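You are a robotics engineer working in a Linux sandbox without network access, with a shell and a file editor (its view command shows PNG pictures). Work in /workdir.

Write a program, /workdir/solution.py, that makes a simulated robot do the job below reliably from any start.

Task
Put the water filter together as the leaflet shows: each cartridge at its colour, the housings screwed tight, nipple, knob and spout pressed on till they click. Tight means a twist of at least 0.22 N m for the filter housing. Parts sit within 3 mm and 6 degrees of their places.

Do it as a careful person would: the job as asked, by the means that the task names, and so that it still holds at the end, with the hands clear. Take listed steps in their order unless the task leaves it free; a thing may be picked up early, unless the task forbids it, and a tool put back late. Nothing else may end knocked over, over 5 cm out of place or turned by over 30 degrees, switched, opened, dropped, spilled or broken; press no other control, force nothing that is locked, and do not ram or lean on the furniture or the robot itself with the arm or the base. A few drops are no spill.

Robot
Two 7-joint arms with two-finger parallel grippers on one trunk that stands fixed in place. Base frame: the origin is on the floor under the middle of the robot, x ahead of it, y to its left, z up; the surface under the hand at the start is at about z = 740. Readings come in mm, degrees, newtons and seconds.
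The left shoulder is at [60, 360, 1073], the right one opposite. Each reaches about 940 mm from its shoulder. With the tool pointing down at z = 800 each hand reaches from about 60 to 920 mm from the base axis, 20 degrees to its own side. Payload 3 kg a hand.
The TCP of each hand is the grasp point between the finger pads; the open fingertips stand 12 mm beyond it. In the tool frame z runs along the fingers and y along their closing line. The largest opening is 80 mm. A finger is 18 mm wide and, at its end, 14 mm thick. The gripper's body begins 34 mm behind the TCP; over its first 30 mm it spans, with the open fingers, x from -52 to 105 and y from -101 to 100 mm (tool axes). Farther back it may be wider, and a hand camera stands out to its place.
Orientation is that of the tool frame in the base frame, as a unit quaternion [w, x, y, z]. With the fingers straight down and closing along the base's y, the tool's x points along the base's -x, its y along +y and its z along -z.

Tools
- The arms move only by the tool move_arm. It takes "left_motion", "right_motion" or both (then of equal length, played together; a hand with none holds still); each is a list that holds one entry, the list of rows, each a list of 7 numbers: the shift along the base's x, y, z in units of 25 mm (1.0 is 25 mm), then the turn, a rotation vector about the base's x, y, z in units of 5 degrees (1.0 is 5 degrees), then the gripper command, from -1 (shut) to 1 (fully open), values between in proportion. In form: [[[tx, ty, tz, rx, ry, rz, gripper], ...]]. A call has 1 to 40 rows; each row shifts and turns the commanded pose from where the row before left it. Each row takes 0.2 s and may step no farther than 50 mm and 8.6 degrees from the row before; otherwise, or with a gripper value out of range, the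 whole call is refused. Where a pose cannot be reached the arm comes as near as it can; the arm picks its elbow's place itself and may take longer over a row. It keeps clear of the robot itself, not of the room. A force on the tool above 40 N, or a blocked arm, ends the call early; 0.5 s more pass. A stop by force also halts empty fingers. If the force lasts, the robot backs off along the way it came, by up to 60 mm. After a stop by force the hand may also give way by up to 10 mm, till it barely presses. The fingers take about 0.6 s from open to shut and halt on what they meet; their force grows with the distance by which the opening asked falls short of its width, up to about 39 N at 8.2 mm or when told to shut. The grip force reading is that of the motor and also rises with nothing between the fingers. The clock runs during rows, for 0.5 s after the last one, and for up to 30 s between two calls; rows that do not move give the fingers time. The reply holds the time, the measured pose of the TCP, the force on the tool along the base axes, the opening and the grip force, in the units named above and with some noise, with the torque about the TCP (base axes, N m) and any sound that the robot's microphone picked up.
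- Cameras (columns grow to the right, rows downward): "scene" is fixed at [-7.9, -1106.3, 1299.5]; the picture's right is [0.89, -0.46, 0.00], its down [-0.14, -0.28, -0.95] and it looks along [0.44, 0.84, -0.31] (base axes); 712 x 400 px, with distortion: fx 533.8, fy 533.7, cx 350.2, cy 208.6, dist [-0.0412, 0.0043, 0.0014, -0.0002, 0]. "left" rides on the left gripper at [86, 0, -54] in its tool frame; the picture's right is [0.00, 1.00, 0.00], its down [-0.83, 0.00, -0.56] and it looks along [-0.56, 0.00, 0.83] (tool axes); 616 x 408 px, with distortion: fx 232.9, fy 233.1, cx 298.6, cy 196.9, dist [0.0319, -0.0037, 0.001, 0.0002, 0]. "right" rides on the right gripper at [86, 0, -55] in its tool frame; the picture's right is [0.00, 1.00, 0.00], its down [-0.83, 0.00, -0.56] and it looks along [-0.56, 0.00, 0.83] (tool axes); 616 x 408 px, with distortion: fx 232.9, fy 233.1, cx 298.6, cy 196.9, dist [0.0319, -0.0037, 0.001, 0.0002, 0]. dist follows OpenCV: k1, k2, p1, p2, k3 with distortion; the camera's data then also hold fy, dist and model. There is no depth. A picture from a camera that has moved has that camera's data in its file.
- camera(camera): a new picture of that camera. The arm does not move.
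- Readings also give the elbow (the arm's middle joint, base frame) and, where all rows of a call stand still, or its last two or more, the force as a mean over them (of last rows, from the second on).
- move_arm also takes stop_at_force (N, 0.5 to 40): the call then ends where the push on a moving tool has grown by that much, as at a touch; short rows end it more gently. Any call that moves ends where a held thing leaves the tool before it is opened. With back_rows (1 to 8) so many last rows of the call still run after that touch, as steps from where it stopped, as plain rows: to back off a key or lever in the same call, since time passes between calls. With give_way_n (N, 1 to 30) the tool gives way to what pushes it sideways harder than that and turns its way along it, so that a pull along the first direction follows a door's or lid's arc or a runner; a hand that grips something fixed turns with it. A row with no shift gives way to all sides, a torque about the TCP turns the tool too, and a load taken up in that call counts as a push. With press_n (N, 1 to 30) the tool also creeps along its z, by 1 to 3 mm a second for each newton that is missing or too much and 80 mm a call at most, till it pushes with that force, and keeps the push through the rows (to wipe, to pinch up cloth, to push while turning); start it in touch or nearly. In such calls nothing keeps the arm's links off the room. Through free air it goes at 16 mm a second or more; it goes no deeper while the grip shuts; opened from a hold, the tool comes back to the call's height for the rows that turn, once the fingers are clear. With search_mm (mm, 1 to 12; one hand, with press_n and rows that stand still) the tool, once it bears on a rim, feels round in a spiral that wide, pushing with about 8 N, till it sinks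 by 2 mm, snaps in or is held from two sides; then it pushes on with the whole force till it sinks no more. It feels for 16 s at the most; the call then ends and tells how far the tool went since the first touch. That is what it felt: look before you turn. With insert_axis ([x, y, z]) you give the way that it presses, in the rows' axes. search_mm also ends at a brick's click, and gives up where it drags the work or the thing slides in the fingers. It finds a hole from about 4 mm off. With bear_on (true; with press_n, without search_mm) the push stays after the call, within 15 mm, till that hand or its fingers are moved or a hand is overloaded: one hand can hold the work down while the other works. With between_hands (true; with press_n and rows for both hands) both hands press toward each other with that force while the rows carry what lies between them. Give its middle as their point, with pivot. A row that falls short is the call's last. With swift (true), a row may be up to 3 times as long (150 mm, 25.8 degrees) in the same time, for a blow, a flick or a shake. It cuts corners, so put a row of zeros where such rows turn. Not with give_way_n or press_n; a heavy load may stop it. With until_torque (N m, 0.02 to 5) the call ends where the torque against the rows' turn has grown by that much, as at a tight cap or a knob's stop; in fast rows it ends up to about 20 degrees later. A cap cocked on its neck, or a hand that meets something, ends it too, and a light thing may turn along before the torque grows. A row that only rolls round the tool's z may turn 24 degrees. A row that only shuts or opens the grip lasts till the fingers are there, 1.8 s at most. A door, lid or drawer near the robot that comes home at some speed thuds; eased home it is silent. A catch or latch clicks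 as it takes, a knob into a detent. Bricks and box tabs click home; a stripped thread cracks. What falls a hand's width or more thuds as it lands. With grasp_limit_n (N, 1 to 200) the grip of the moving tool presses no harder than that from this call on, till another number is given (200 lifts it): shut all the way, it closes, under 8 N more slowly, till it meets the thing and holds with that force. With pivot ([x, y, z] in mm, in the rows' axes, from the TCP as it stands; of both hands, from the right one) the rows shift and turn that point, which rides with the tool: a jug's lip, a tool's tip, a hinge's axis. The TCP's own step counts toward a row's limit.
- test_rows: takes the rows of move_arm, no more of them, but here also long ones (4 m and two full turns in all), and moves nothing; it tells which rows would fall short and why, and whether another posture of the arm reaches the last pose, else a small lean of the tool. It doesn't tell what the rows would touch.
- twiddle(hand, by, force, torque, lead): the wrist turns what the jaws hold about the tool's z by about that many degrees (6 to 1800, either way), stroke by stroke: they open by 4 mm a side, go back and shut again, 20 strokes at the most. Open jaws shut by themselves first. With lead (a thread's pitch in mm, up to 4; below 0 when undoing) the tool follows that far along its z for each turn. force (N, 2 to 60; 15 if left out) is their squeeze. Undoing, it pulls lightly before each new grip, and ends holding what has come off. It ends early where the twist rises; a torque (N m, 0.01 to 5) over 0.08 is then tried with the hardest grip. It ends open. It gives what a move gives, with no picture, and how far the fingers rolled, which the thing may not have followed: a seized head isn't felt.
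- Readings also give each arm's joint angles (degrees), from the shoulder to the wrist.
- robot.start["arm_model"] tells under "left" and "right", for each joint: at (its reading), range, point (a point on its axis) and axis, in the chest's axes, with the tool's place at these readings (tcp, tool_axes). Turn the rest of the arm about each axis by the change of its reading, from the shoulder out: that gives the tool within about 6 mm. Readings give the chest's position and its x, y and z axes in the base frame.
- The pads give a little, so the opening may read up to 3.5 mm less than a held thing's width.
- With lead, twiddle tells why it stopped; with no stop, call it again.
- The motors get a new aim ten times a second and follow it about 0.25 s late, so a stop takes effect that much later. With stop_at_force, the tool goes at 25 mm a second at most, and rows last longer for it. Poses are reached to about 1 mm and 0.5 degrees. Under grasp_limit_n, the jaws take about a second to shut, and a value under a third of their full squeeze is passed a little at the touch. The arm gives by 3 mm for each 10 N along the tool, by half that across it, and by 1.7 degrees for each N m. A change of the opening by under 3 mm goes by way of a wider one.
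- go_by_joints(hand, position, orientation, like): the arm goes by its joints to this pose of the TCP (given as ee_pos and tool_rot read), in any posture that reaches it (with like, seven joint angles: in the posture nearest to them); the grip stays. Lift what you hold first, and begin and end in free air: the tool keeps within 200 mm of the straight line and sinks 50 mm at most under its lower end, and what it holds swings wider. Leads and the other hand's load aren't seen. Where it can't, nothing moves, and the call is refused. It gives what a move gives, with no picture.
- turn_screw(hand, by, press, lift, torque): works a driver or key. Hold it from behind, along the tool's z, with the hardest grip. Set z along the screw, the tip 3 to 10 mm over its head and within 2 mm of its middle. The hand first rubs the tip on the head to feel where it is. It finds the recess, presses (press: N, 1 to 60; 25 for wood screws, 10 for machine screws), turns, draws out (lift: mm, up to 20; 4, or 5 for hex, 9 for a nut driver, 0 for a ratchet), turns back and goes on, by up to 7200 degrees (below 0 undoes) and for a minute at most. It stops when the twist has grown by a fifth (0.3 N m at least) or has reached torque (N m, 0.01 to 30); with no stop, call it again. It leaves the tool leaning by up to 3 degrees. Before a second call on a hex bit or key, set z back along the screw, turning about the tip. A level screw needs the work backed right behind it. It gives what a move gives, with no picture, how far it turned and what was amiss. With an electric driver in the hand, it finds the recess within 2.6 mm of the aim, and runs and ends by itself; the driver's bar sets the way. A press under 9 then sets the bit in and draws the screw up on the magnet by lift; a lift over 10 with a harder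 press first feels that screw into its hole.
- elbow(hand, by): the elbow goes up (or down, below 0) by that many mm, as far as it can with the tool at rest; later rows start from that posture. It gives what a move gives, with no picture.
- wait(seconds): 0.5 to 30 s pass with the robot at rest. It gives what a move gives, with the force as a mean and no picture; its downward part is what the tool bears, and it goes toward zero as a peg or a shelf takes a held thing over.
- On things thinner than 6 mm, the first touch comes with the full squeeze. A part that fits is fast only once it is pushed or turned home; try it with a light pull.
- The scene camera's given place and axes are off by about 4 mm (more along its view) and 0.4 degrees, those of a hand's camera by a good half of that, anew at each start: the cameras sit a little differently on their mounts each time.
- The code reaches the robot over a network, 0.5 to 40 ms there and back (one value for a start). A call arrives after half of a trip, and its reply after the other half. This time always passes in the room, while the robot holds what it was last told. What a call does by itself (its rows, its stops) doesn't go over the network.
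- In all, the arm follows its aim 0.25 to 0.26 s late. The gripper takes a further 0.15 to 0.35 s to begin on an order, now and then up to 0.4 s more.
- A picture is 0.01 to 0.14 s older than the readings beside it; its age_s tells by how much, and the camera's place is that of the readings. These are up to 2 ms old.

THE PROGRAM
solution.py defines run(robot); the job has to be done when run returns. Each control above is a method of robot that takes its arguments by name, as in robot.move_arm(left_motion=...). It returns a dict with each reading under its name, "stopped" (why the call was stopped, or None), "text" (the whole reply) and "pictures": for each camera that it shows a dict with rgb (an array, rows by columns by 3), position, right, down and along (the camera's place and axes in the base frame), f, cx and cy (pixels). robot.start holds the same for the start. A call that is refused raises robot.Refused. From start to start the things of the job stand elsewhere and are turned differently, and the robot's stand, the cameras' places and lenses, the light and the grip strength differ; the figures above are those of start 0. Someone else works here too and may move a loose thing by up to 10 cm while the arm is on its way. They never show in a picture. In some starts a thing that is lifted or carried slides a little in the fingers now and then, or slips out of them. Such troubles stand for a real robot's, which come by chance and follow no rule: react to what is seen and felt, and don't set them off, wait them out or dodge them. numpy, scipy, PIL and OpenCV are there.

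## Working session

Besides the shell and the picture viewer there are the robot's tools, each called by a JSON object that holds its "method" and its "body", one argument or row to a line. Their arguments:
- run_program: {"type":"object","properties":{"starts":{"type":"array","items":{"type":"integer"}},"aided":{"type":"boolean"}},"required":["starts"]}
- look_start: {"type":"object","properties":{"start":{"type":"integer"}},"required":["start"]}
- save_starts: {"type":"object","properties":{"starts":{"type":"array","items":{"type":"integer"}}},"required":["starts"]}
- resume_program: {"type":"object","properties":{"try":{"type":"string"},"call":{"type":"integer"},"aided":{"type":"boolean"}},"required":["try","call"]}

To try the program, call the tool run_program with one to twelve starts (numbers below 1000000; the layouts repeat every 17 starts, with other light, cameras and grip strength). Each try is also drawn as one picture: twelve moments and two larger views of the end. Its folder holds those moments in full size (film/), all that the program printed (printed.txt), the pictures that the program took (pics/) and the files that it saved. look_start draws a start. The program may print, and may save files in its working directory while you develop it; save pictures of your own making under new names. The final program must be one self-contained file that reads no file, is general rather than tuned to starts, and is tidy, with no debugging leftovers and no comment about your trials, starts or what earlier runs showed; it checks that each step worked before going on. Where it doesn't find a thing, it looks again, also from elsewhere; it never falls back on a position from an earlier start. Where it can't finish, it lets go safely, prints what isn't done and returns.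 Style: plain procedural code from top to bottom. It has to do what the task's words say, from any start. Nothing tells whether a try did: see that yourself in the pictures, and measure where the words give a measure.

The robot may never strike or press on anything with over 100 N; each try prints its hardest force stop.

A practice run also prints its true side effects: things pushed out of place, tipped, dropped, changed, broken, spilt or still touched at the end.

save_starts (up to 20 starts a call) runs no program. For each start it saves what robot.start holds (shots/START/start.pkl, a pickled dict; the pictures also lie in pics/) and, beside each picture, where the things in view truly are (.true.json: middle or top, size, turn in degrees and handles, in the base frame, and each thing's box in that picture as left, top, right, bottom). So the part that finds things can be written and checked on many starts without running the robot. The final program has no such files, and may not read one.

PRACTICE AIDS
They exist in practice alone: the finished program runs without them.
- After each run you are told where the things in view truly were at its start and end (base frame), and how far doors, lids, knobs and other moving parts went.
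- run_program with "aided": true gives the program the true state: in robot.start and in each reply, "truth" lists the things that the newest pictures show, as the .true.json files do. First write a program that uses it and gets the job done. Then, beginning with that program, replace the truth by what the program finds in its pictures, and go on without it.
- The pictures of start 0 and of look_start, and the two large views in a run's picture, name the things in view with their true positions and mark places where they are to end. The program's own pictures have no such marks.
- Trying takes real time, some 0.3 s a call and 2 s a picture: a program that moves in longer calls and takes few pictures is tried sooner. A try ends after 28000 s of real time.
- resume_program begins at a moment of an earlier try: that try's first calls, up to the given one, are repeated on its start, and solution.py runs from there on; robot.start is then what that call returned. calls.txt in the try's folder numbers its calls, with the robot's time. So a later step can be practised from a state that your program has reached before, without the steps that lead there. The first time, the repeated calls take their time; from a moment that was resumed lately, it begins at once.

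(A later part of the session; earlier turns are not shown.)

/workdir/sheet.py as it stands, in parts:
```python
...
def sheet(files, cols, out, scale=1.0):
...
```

View /workdir/v/a.png

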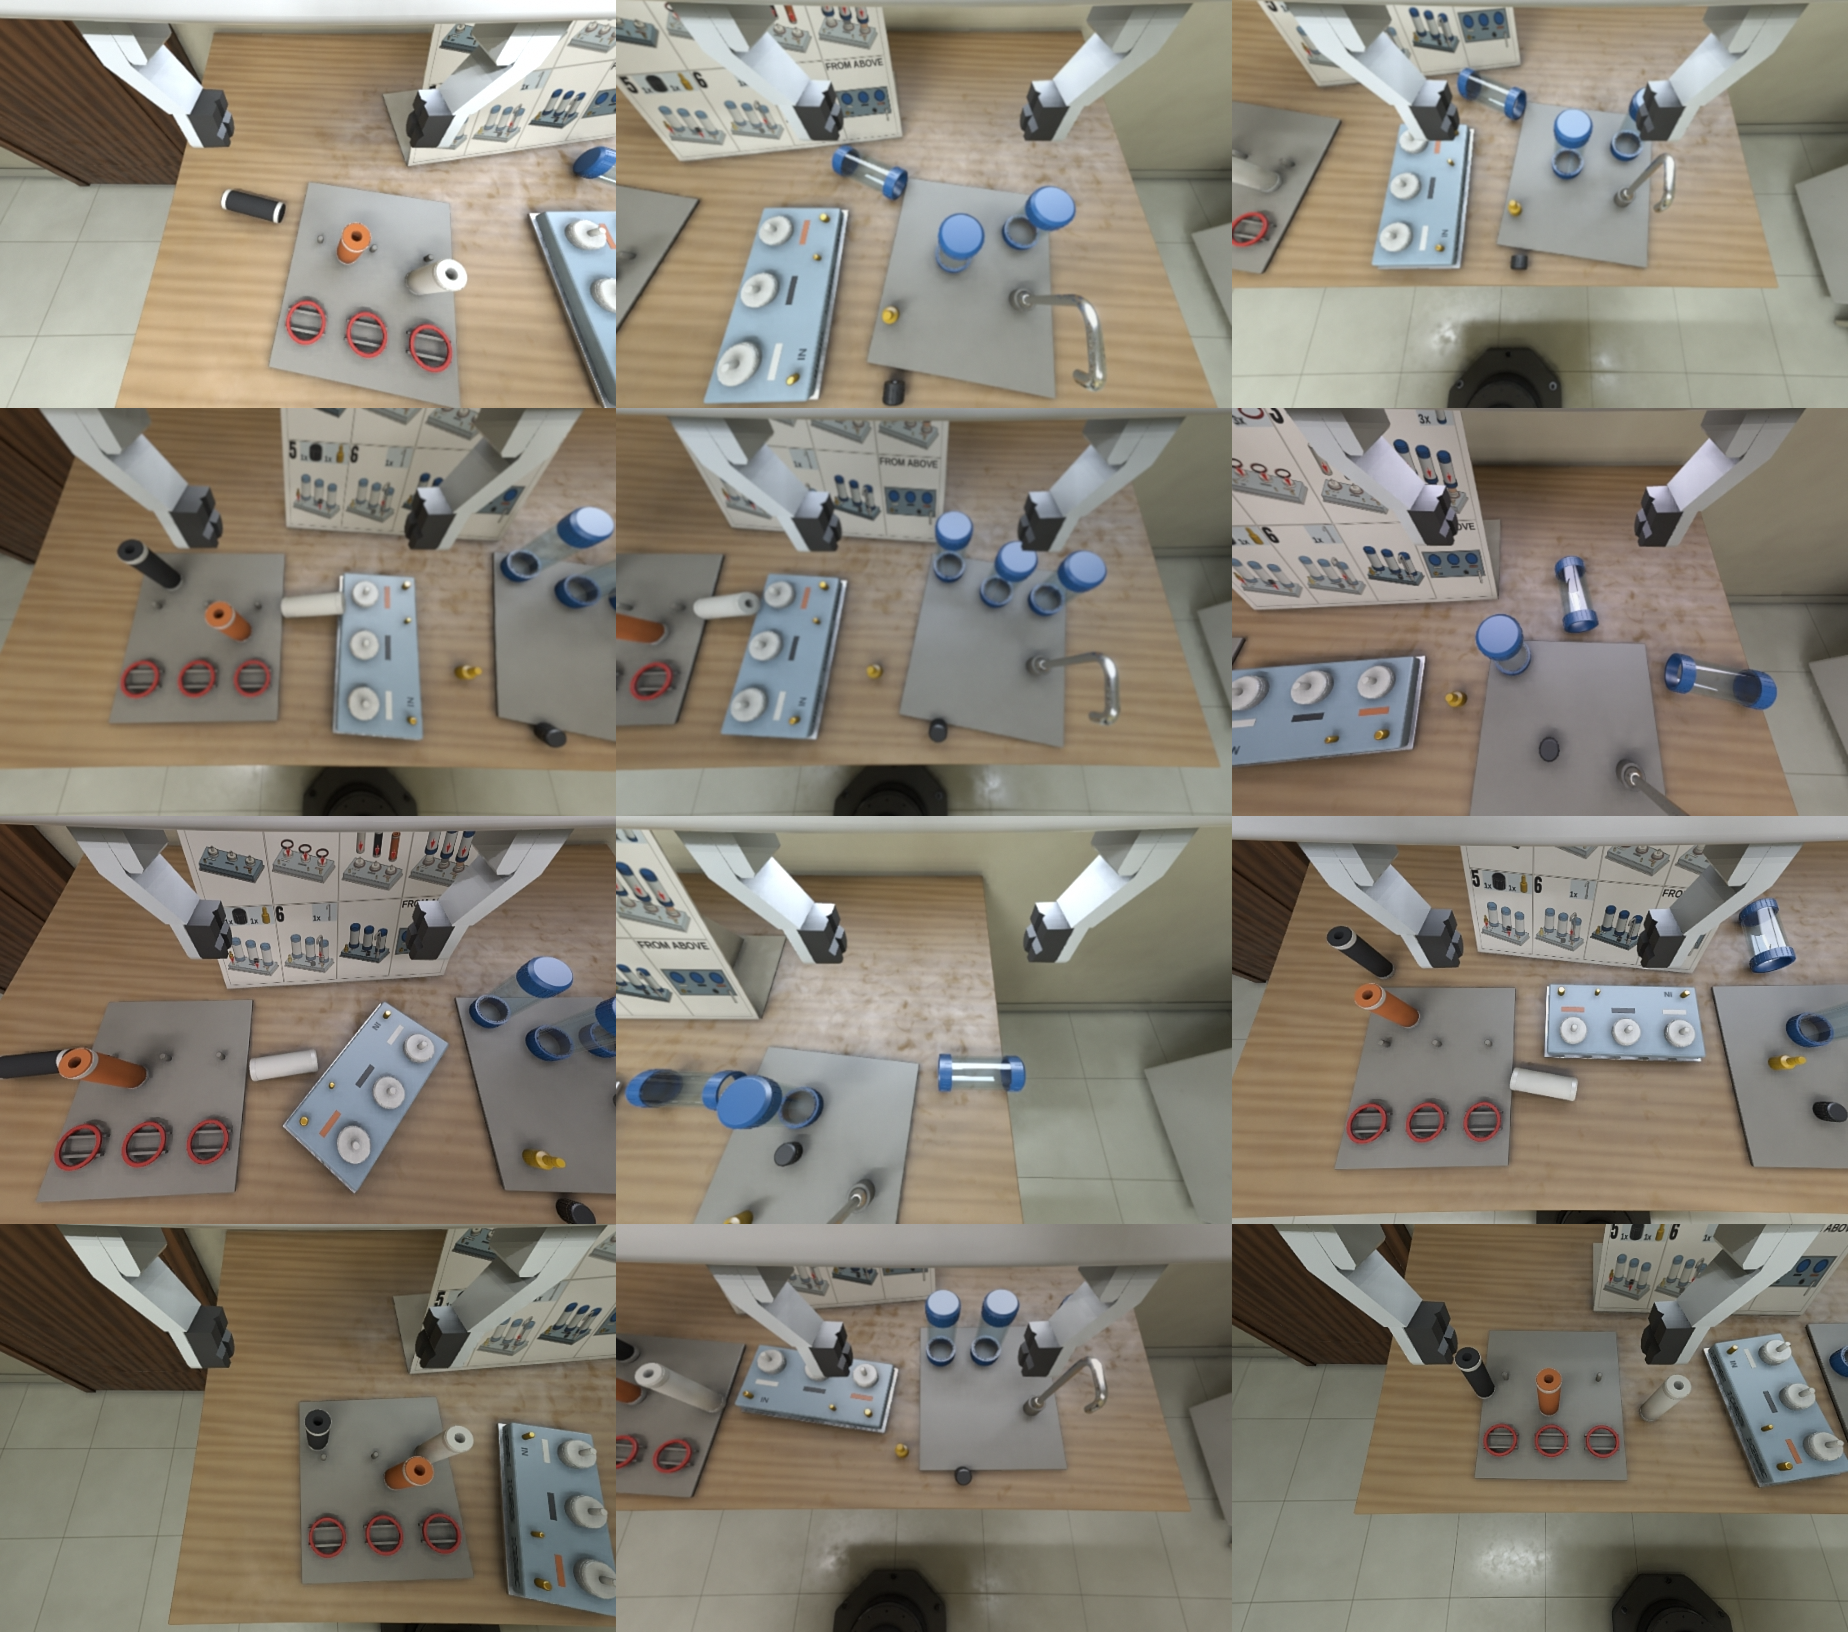

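```bash
cd /workdir && ls && cat lib0.py && cat cam.py && cat sheet.py
```

```text
ba.py
cam.py
lib0.py
pics
runs
sheet.py
shots
solution.py
start0
v
import numpy as np, pickle, cv2
from scipy.spatial.transform import Rotation as Rot
S={}
def init(robot):
    S['robot']=robot; S['r']=robot.start; S['grip']={h:(1.0 if robot.start[h+'_grip_force']<3 and robot.start[h+'_opening']>75 else (-1 if robot.start[h+'_grip_force']>3 else robot.start[h+'_opening']/40-1)) for h in ('left','right')}; S['n']=0
def pose(h):
    q=S['r'][h+'_tool_rot']
    return np.array(S['r'][h+'_ee_pos'],float), Rot.from_quat([q[1],q[2],q[3],q[0]]).as_matrix()
def Rz(a): return Rot.from_euler('z',a,degrees=True).as_matrix()
def Ry(a): return Rot.from_euler('y',a,degrees=True).as_matrix()
def Rx(a): return Rot.from_euler('x',a,degrees=True).as_matrix()
DOWN=np.diag([-1.,1,-1])
def down(yaw=0,pitch=0): return Rz(yaw)@Ry(-pitch)@DOWN
def rows(p0,R0,p,R,g,step=45,astep=8):
    d=np.array(p,float)-p0; w=Rot.from_matrix(R@R0.T).as_rotvec(degrees=True)
    n=int(max(1,np.ceil(np.linalg.norm(d)/step),np.ceil(np.linalg.norm(w)/astep)))
    return [list(map(float,list(d/n/25)+list(w/n/5)+[g]))]*n
def brief(h):
    r=S['r']; p,R=pose(h)
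    return f"t{r['time']:.1f} {h} p{np.round(p,1).tolist()} z{np.round(R[:,2],3).tolist()} yaw{np.degrees(np.arctan2(-R[0,1],R[1,1])):.1f} F{r[h+'_wrist_force']} M{r[h+'_moment']} open {r[h+'_opening']} gf {r[h+'_grip_force']} stop {r['stopped']} "+' | '.join(l for l in r['text'].split('\n') if not l.startswith(('left_','right_','time','chest')))
def call(h,rs,**kw):
    for i in range(0,len(rs),40):
        S['r']=S['robot'].move_arm(**{h+'_motion':[rs[i:i+40]]},**kw)
        print(brief(h))
        if S['r']['stopped']: break
    return S['r']
def move(h,p=None,R=None,g=None,step=45,astep=8,**kw):
    p0,R0=pose(h)
    if g is not None: S['grip'][h]=g/40-1
    return call(h,rows(p0,R0,p0 if p is None else p,R0 if R is None else R,S['grip'][h],step,astep),**kw)
def grip(h,g,**kw):
    S['grip'][h]=g/40-1
    return call(h,[[0,0,0,0,0,0,S['grip'][h]]],**kw)
def snap(h,name=None):
    r=S['robot'].camera(camera=h); pic=r['pictures'][h]
    S['n']+=1
    pic=dict(pic); pic['truth']=r.get('truth'); pic['read']={k:v for k,v in S['r'].items() if k not in('pictures','truth')}; pic['hand']=h
    pickle.dump(pic,open(f"{name or S['n']}.pkl",'wb'))
    return pic
def camat(h,cam,R):
    return move(h,np.array(cam,float)-R@np.array([86,0,-54.]),R)

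def wait(h,t=0.5):
    S['r']=S['robot'].wait(seconds=t); print('wait',brief(h))
def lookat(h,pt,dist,yaw,pitch):
    R=down(yaw,pitch); a=R@np.array([-.563,0,.827])
    camat(h,np.array(pt)-a*dist,R); wait(h); return snap(h)
C={}
def sync(h): C[h]=pose(h)
def go(h,p=None,R=None,g=None,step=45,astep=8,still=0,**kw):
    if h not in C: sync(h)
    p0,R0=C[h]; p=p0 if p is None else np.array(p,float); R=R0 if R is None else R
    if g is not None: S['grip'][h]=g/40-1
    r=call(h,rows(p0,R0,p,R,S['grip'][h],step,astep)+[[0,0,0,0,0,0,S['grip'][h]]]*still,**kw)
    C[h]=(p,R)
    if r['stopped'] or 'press_n' in kw: sync(h)
    return r
def fine(h,p,R=None):
    go(h,p,R,step=15)
    for k in range(5):
        e=np.array(p)-pose(h)[0]
        if np.hypot(*e[:2])<.45: break
        go(h,C[h][0]+.6*e)
def rel(h,d,**kw): 
    if h not in C: sync(h)
    return go(h,C[h][0]+np.array(d),**kw)
def tr(name,T): return [t for t in T if name in t['name']]
def show(pic,*names):
    for t in pic['truth']:
        if any(n in t['name'] for n in names): print('   TRUE',t['name'],t['centre'],t['yaw'],t['tilt'],t['foot_top_z'])
def brief(h):
    r=S['r']; p,R=pose(h)
    return f"t{r['time']:.1f} {h[0]} p{np.round(p,1).tolist()} yaw{np.degrees(np.arctan2(-R[0,1],R[1,1])):.1f} F{r[h+'_wrist_force']} M{r[h+'_moment']} o{r[h+'_opening']} gf{r[h+'_grip_force']} {'STOP' if r['stopped'] else ''} "+' | '.join(l for l in r['text'].split('\n') if not l.startswith(('left_','right_','time','chest','left joints','right joints')))
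import numpy as np, cv2, pickle, json
def KD(p): return np.array([[p['f'],0,p['cx']],[0,p['fy'],p['cy']],[0,0,1.]]), np.array(p['dist'],float)
def proj(p,X):
    X=np.asarray(X,float); R=np.array([p['right'],p['down'],p['along']],float)
    c=(X-np.array(p['position']))@R.T; z=np.maximum(c[...,2],1e-3); x=c[...,0]/z; y=c[...,1]/z
    k1,k2,p1,p2,k3=p['dist']; r2=np.minimum(x*x+y*y,4); d=1+k1*r2+k2*r2*r2+k3*r2**3
    return np.stack([p['f']*(x*d+2*p1*x*y+p2*(r2+2*x*x))+p['cx'],p['fy']*(y*d+p1*(r2+2*y*y)+2*p2*x*y)+p['cy']],-1)
def ray(p,uv):
    K,D=KD(p); n=cv2.undistortPoints(np.asarray(uv,float).reshape(-1,1,2),K,D).reshape(-1,2)
    d=np.c_[n,np.ones(len(n))]@np.array([p['right'],p['down'],p['along']],float)
    return d/np.linalg.norm(d,axis=1,keepdims=True)
def plane(p,o,ex,ey,xr,yr,s):
    xs=np.arange(xr[0],xr[1],1/s); ys=np.arange(yr[1],yr[0],-1/s)
    X=np.array(o,float)+xs[None,:,None]*np.array(ex)+ys[:,None,None]*np.array(ey)
    uv=proj(p,X).astype(np.float32)
    return cv2.remap(np.ascontiguousarray(p['rgb'][...,::-1]),uv[...,0],uv[...,1],cv2.INTER_CUBIC)
def grid(im,xr,yr,s,step=10):
    o=im.copy()
    for x in range(int(np.ceil(xr[0]/step))*step,int(xr[1]),step):
        u=int(round((x-xr[0])*s)); cv2.line(o,(u,0),(u,im.shape[0]),(0,255,0) if x%(5*step) else (0,0,255),1)
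    for y in range(int(np.ceil(yr[0]/step))*step,int(yr[1]),step):
        v=int(round((yr[1]-y)*s)); cv2.line(o,(0,v),(im.shape[1],v),(0,255,0) if y%(5*step) else (0,0,255),1)
    o=cv2.addWeighted(o,.3,im,.7,0)
    for x in range(int(np.ceil(xr[0]/step/2))*step*2,int(xr[1]),step*2): cv2.putText(o,str(x),(int((x-xr[0])*s)-8,12),0,.4,(0,0,0))
    for y in range(int(np.ceil(yr[0]/step/2))*step*2,int(yr[1]),step*2): cv2.putText(o,str(y),(0,int((yr[1]-y)*s)+4),0,.4,(0,0,0))
    return o
def truth(s):
    T={}
    for c in ['scene','left','right']:
        for t in json.load(open(f'/workdir/shots/{s%17}/pics/000_{c}.true.json'))['things']: T[(t['name'],tuple(t['centre']))]=t
    return list(T.values())
import sys, cv2, numpy as np
def sheet(files, cols, out, scale=1.0):
    ims=[cv2.imread(f) if isinstance(f,str) else f for f in files]
    ims=[cv2.resize(i,None,fx=scale,fy=scale,interpolation=cv2.INTER_CUBIC if scale>1 else cv2.INTER_AREA) for i in ims]
    h=max(i.shape[0] for i in ims); w=max(i.shape[1] for i in ims)
    rows=(len(ims)+cols-1)//cols
    S=np.zeros((rows*h,cols*w,3),np.uint8)
    for k,i in enumerate(ims):
        r,c=divmod(k,cols); S[r*h:r*h+i.shape[0],c*w:c*w+i.shape[1]]=i
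    cv2.imwrite(out,S)
if __name__=='__main__':
    sheet(sys.argv[4:],int(sys.argv[2]),sys.argv[1],float(sys.argv[3]))
```

```bash
cd /workdir && cat ba.py && tail -30 solution.py && ls runs runs/009_start3
```

```text
from cam import *
import sys
from scipy.spatial.transform import Rotation as Rot
from scipy.optimize import least_squares
from scipy.ndimage import map_coordinates
P=[pickle.load(open(f'runs/003_start0/{k}.pkl','rb')) for k in range(1,15)]
mode=sys.argv[1]
RC=Rot.from_euler('ZXY',[90,-34.23,0],degrees=True).as_matrix()
par=dict(x=530,y=54,z=770,yaw=75.3,pitch=88,by=24,br=22.5,bh=14,sr=5,sh=32,ly=-14.5,lw=20,lh=4.5,nx=-105,ny=-45,nr=4.5,nh=16,kx=45,ky=-45,kr=3.5,kh=14,px=108,py=-45,pr=5.5,ph=18,W=130,H=62.5,ox=0,oy=0,oz=0,oyaw=0,tx=0,ty=0)
for h in 'lr':
    for i in range(6): par[h+str(i)+'_']=0
names=list(par); x0=np.array([par[n] for n in names],float)
def campose(p,g):
    h=p['hand']; d=p['read']; q=d[h+'_tool_rot']; R=Rot.from_quat(q[1:]+q[:1]).as_matrix()
    e=np.array([g[h[0]+str(i)+'_'] for i in range(6)])
    Rg=np.array([p['right'],p['down'],p['along']]).T
    if mode!='read': R=Rg@RC.T
    pos=np.array(d[h+'_ee_pos'])+R@(np.array([86,0,-55])+e[:3]) if mode!='given' else np.array(p['position'])+R@e[:3]
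    if h=='right': pos=pos+[g['ox'],g['oy'],g['oz']]
    Rc=R@RC@Rot.from_rotvec(e[3:],degrees=True).as_matrix()
    return dict(p,position=pos,right=Rc[:,0],down=Rc[:,1],along=Rc[:,2])
def model(g,c):
    R=Rot.from_euler('xyz',[g['tx'],g['ty'],g['yaw']+(g['oyaw'] if c['hand']=='right' else 0)],degrees=True).as_matrix(); o=np.array([g['x'],g['y'],g['z']]); e=R.T@(c['position']-o)
    X=[];T=[]
    def line(a,b,n):
        a=np.array(a,float);b=np.array(b,float); t=np.linspace(.15,.85,n)[:,None]; X.append(a+t*(b-a)); T.append(np.tile((b-a)/np.linalg.norm(b-a),(n,1)))
    def circ(cx,cy,z,r,n):
        t=np.arange(n)*2*np.pi/n; X.append(np.c_[cx+r*np.cos(t),cy+r*np.sin(t),z+0*t]); T.append(np.c_[-np.sin(t),np.cos(t),0*t])
    def post(cx,cy,r,z0,z1):
        a=np.arctan2(e[1]-cy,e[0]-cx); d=np.hypot(e[1]-cy,e[0]-cx); b=np.arccos(min(r/d,.999))
        for s in(-1,1): line([cx+r*np.cos(a+s*b),cy+r*np.sin(a+s*b),z0],[cx+r*np.cos(a+s*b),cy+r*np.sin(a+s*b),z1],3)
        n=5 if r<10 else 20
        t=a+np.linspace(-b,b,n)*.8
        if r<10: X.append(np.c_[cx+r*np.cos(t),cy+r*np.sin(t),z0+0*t]); T.append(np.c_[-np.sin(t),np.cos(t),0*t])
        t=a+np.pi+np.linspace(-1,1,n)*(np.pi-b)*.9; X.append(np.c_[cx+r*np.cos(t),cy+r*np.sin(t),z1+0*t]); T.append(np.c_[-np.sin(t),np.cos(t),0*t])
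    for k in(-1,0,1):
        x=k*g['pitch']
        for s in(-1,1):
            line([x-g['lw'],g['ly']+s*g['lh'],0],[x+g['lw'],g['ly']+s*g['lh'],0],8); line([x+s*g['lw'],g['ly']-g['lh']*.6,0],[x+s*g['lw'],g['ly']+g['lh']*.6,0],4)
        post(x,g['by'],g['br'],0,g['bh'])
    for n in 'nkp': post(g[n+'x'],g[n+'y'],g[n+'r'],0,g[n+'h'])
    return np.vstack(X)@R.T+o,np.vstack(T)@R.T
def measure(g,w):
    M=[]
    for p in P:
        c=campose(p,g); X,T=model(g,c); u=proj(c,X); t=proj(c,X+T*.5)-u; n=np.c_[-t[:,1],t[:,0]]; n/=np.linalg.norm(n,axis=1,keepdims=True)
        s=np.arange(-w,w+.01,.1); q=u[:,None]+s[None,:,None]*n[:,None]
        im=cv2.GaussianBlur(p['rgb'].astype(np.float32),(0,0),.7)
        f=lambda q:np.stack([map_coordinates(im[...,k],[q[...,1],q[...,0]],order=3) for k in range(3)],-1)
        G=np.linalg.norm(f(q+.5*n[:,None])-f(q-.5*n[:,None]),axis=-1); k=G.argmax(1)
        ok=(k>0)&(k<len(s)-1)&(G.max(1)>8)&(u[:,0]>5)&(u[:,0]<610)&(u[:,1]>5)&((u[:,1]<255)|((abs(u[:,0]-297)<80)&(u[:,1]<390)))
        M.append((u+s[k,None]*n,n,ok))
    return M
def res(x,M,per=False):
    g=dict(zip(names,x)); r=[]
    for p,(m,n,ok) in zip(P,M):
        c=campose(p,g); r.append(((proj(c,model(g,c)[0])-m)*n).sum(1)[ok])
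    return r if per else np.concatenate(r+[(x-x0)*.02])
x=x0.copy()
for w in (5,3,2,1.5):
    M=measure(dict(zip(names,x)),w); x=least_squares(res,x,args=(M,),loss='cauchy',f_scale=.4,max_nfev=8).x
print({n:round(float(v),2) for n,v in zip(names,x)}); print([round(float(np.median(abs(r))),3) for r in res(x,M,True)])
    r=call(h,rows(p0,R0,p,R,S['grip'][h],step,astep)+[[0,0,0,0,0,0,S['grip'][h]]]*still,**kw)
    C[h]=(p,R)
    if r['stopped'] or 'press_n' in kw: sync(h)
    return r
def fine(h,p,R=None):
    go(h,p,R,step=15)
    for k in range(5):
        e=np.array(p)-pose(h)[0]
        if np.hypot(*e[:2])<.45: break
        go(h,C[h][0]+.6*e)
def rel(h,d,**kw): 
    if h not in C: sync(h)
    return go(h,C[h][0]+np.array(d),**kw)
def tr(name,T): return [t for t in T if name in t['name']]
def show(pic,*names):
    for t in pic['truth']:
        if any(n in t['name'] for n in names): print('   TRUE',t['name'],t['centre'],t['yaw'],t['tilt'],t['foot_top_z'])
def brief(h):
    r=S['r']; p,R=pose(h)
    return f"t{r['time']:.1f} {h[0]} p{np.round(p,1).tolist()} yaw{np.degrees(np.arctan2(-R[0,1],R[1,1])):.1f} F{r[h+'_wrist_force']} M{r[h+'_moment']} o{r[h+'_opening']} gf{r[h+'_grip_force']} {'STOP' if r['stopped'] else ''} "+' | '.join(l for l in r['text'].split('\n') if not l.startswith(('left_','right_','time','chest','left joints','right joints')))
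def run(robot):
    init(robot); sync('left'); sync('right')
    for k,(x,y,z,pitch) in enumerate([(510,170,1150,-18),(640,170,1130,-12),(640,480,1130,-12),(510,480,1150,-18)]):
        m={}
        for h,yy in (('left',y),('right',y-650)):
            R=down(0,pitch); p=np.array([x,yy,z])-R@np.array([86,0,-54.])
            d=p-C[h][0]; w=Rot.from_matrix(R@C[h][1].T).as_rotvec(degrees=True); n=9
            m[h+'_motion']=[[list(map(float,list(d/n/25)+list(w/n/5)+[1]))]*n+[[0,0,0,0,0,0,1]]]; C[h]=(p,R)
        S['r']=robot.move_arm(**m)
        snap('left',f'l{k}'); snap('right',f'r{k}')
runs:
002_start0
003_start0
004_start0
005_start0
006_start0
007_start0
008_start1
008_start12
008_start2
008_start4
009_start10
009_start11
009_start13
009_start14
009_start15
009_start16
009_start3
009_start5
009_start6
009_start7
009_start8
009_start9

runs/009_start3:
calls.txt
film
film.png
l0.pkl
l1.pkl
l2.pkl
l3.pkl
pics
printed.txt
r0.pkl
r1.pkl
r2.pkl
r3.pkl
solution.py
```

```bash
cd /workdir && python -c "
import pickle,cv2
from sheet import sheet
for s,d in ((1,'008_start1'),(12,'008_start12')):
    ims=[pickle.load(open(f'runs/{d}/{n}.pkl','rb'))['rgb'][::-1,::-1,::-1].copy() for n in 'l2 l1 r2 r1 l3 l0 r3 r0'.split()]
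    sheet(ims,4,f'v/s{s}.png',0.8)
p=pickle.load(open('runs/008_start12/l0.pkl','rb'))
print(p.keys()); 
for t in p['truth']: print(t)
print(p['read'])
"
```

```text
dict_keys(['position', 'right', 'down', 'along', 'f', 'cx', 'cy', 'fy', 'dist', 'model', 'age_s', 'rgb', 'truth', 'read', 'hand'])
{'name': 'filter base', 'centre': [575.0, 68.0, 771.0], 'size': [270.0, 135.0, 62.0], 'yaw': -4.0, 'tilt': 0, 'foot_top_z': [740.0, 802.0]}
{'name': 'sealing ring', 'centre': [524.0, 449.0, 758.0], 'size': [55.0, 55.0, 5.0], 'yaw': -90.0, 'tilt': 0, 'foot_top_z': [756.0, 761.0]}
{'name': 'sediment cartridge', 'centre': [645.0, 176.0, 773.0], 'size': [34.0, 36.0, 105.0], 'yaw': 22.0, 'tilt': 71, 'foot_top_z': [732.0, 813.0]}
{'name': 'sealing ring', 'centre': [525.0, 361.0, 758.0], 'size': [55.0, 55.0, 5.0], 'yaw': -90.0, 'tilt': 0, 'foot_top_z': [756.0, 761.0]}
{'name': 'carbon cartridge', 'centre': [698.0, 433.0, 800.0], 'size': [34.0, 36.0, 105.0], 'yaw': -87.0, 'tilt': 0, 'foot_top_z': [748.0, 853.0]}
{'name': 'sealing ring', 'centre': [526.0, 273.0, 758.0], 'size': [55.0, 55.0, 5.0], 'yaw': -90.0, 'tilt': 0, 'foot_top_z': [756.0, 761.0]}
{'name': 'ceramic cartridge', 'centre': [603.0, 298.0, 800.0], 'size': [34.0, 36.0, 105.0], 'yaw': -74.0, 'tilt': 0, 'foot_top_z': [748.0, 853.0]}
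{'name': 'filter housing', 'centre': [728.0, -201.0, 811.0], 'size': [55.0, 55.0, 126.0], 'yaw': 173.0, 'tilt': 0, 'foot_top_z': [748.0, 874.0]}
{'name': 'filter housing', 'centre': [678.0, -285.0, 811.0], 'size': [55.0, 55.0, 126.0], 'yaw': -101.0, 'tilt': 0, 'foot_top_z': [748.0, 874.0]}
{'name': 'filter housing', 'centre': [662.0, -372.0, 811.0], 'size': [55.0, 55.0, 126.0], 'yaw': -101.0, 'tilt': 0, 'foot_top_z': [748.0, 874.0]}
{'name': 'hose nipple', 'centre': [538.0, -74.0, 762.0], 'size': [22.0, 22.0, 44.0], 'yaw': -59.0, 'tilt': 0, 'foot_top_z': [740.0, 784.0]}
{'name': 'flow knob', 'centre': [448.0, -178.0, 755.0], 'size': [28.0, 28.0, 22.0], 'yaw': 134.0, 'tilt': 23, 'foot_top_z': [738.0, 773.0]}
{'name': 'swivel spout', 'centre': [516.0, -336.0, 838.0], 'size': [22.0, 78.0, 182.0], 'yaw': -101.0, 'tilt': 1, 'foot_top_z': [747.0, 930.0]}
{'name': 'parts board', 'centre': [610.0, 361.0, 753.0], 'size': [260.0, 300.0, 26.0], 'yaw': -90.0, 'tilt': 0, 'foot_top_z': [740.0, 766.0]}
{'name': 'parts board', 'centre': [594.0, -270.0, 757.0], 'size': [260.0, 300.0, 35.0], 'yaw': -101.0, 'tilt': 0, 'foot_top_z': [740.0, 775.0]}
{'name': 'leaflet', 'centre': [902.0, 15.0, 873.0], 'size': [420.0, 193.0, 265.0], 'yaw': -95.0, 'tilt': 0, 'foot_top_z': [740.0, 1005.0]}
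{'stopped': None, 'text': "time: 3.3\nleft_ee_pos: [574.9, 169.9, 1070.8]\nleft_tool_rot: [-0.156, -0.002, 0.988, 0.001]\nleft_wrist_force: [-0.2, 0.2, 0.1]\nleft_moment: [0.01, 0.03, 0.0]\nleft_opening: 80.1\nleft_grip_force: 0.0\nleft_joint angles: [7.7, 10.8, 11.5, 102.5, 3.5, 83.9, 18.5]\nleft_elbow: [194.9, 325.4, 1368.9]\nright_ee_pos: [575.1, -479.7, 1071.1]\nright_tool_rot: [-0.157, -0.001, 0.988, 0.002]\nright_wrist_force: [-0.3, -0.5, -0.2]\nright_moment: [-0.01, 0.01, -0.02]\nright_opening: 79.8\nright_grip_force: 0.0\nright_joint angles: [-4.4, 7.7, -7.8, 106.3, -2.6, 83.8, -11.7]\nright_elbow: [181.5, -381.4, 1376.0]\nleft joints allow a turn about the tool's z of: [230.0, -100.0]\nright joints allow a turn about the tool's z of: [130.0, -200.0]\nchest position: [-0.1, -0.1, 1073.1]\nchest axes: [[1.0, 0.0, 0.0], [0.0, 1.0, 0.0], [0.0, 0.0, 1.0]]", 'time': 3.3, 'left_ee_pos': [574.9, 169.9, 1070.8], 'left_tool_rot': [-0.156, -0.002, 0.988, 0.001], 'left_wrist_force': [-0.2, 0.2, 0.1], 'left_moment': [0.01, 0.03, 0.0], 'left_opening': 80.1, 'left_grip_force': 0.0, 'left_joint angles': [7.7, 10.8, 11.5, 102.5, 3.5, 83.9, 18.5], 'left_elbow': [194.9, 325.4, 1368.9], 'right_ee_pos': [575.1, -479.7, 1071.1], 'right_tool_rot': [-0.157, -0.001, 0.988, 0.002], 'right_wrist_force': [-0.3, -0.5, -0.2], 'right_moment': [-0.01, 0.01, -0.02], 'right_opening': 79.8, 'right_grip_force': 0.0, 'right_joint angles': [-4.4, 7.7, -7.8, 106.3, -2.6, 83.8, -11.7], 'right_elbow': [181.5, -381.4, 1376.0], "left joints allow a turn about the tool's z of": [230.0, -100.0], "right joints allow a turn about the tool's z of": [130.0, -200.0], 'chest position': [-0.1, -0.1, 1073.1], 'chest axes': [[1.0, 0.0, 0.0], [0.0, 1.0, 0.0], [0.0, 0.0, 1.0]]}
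```

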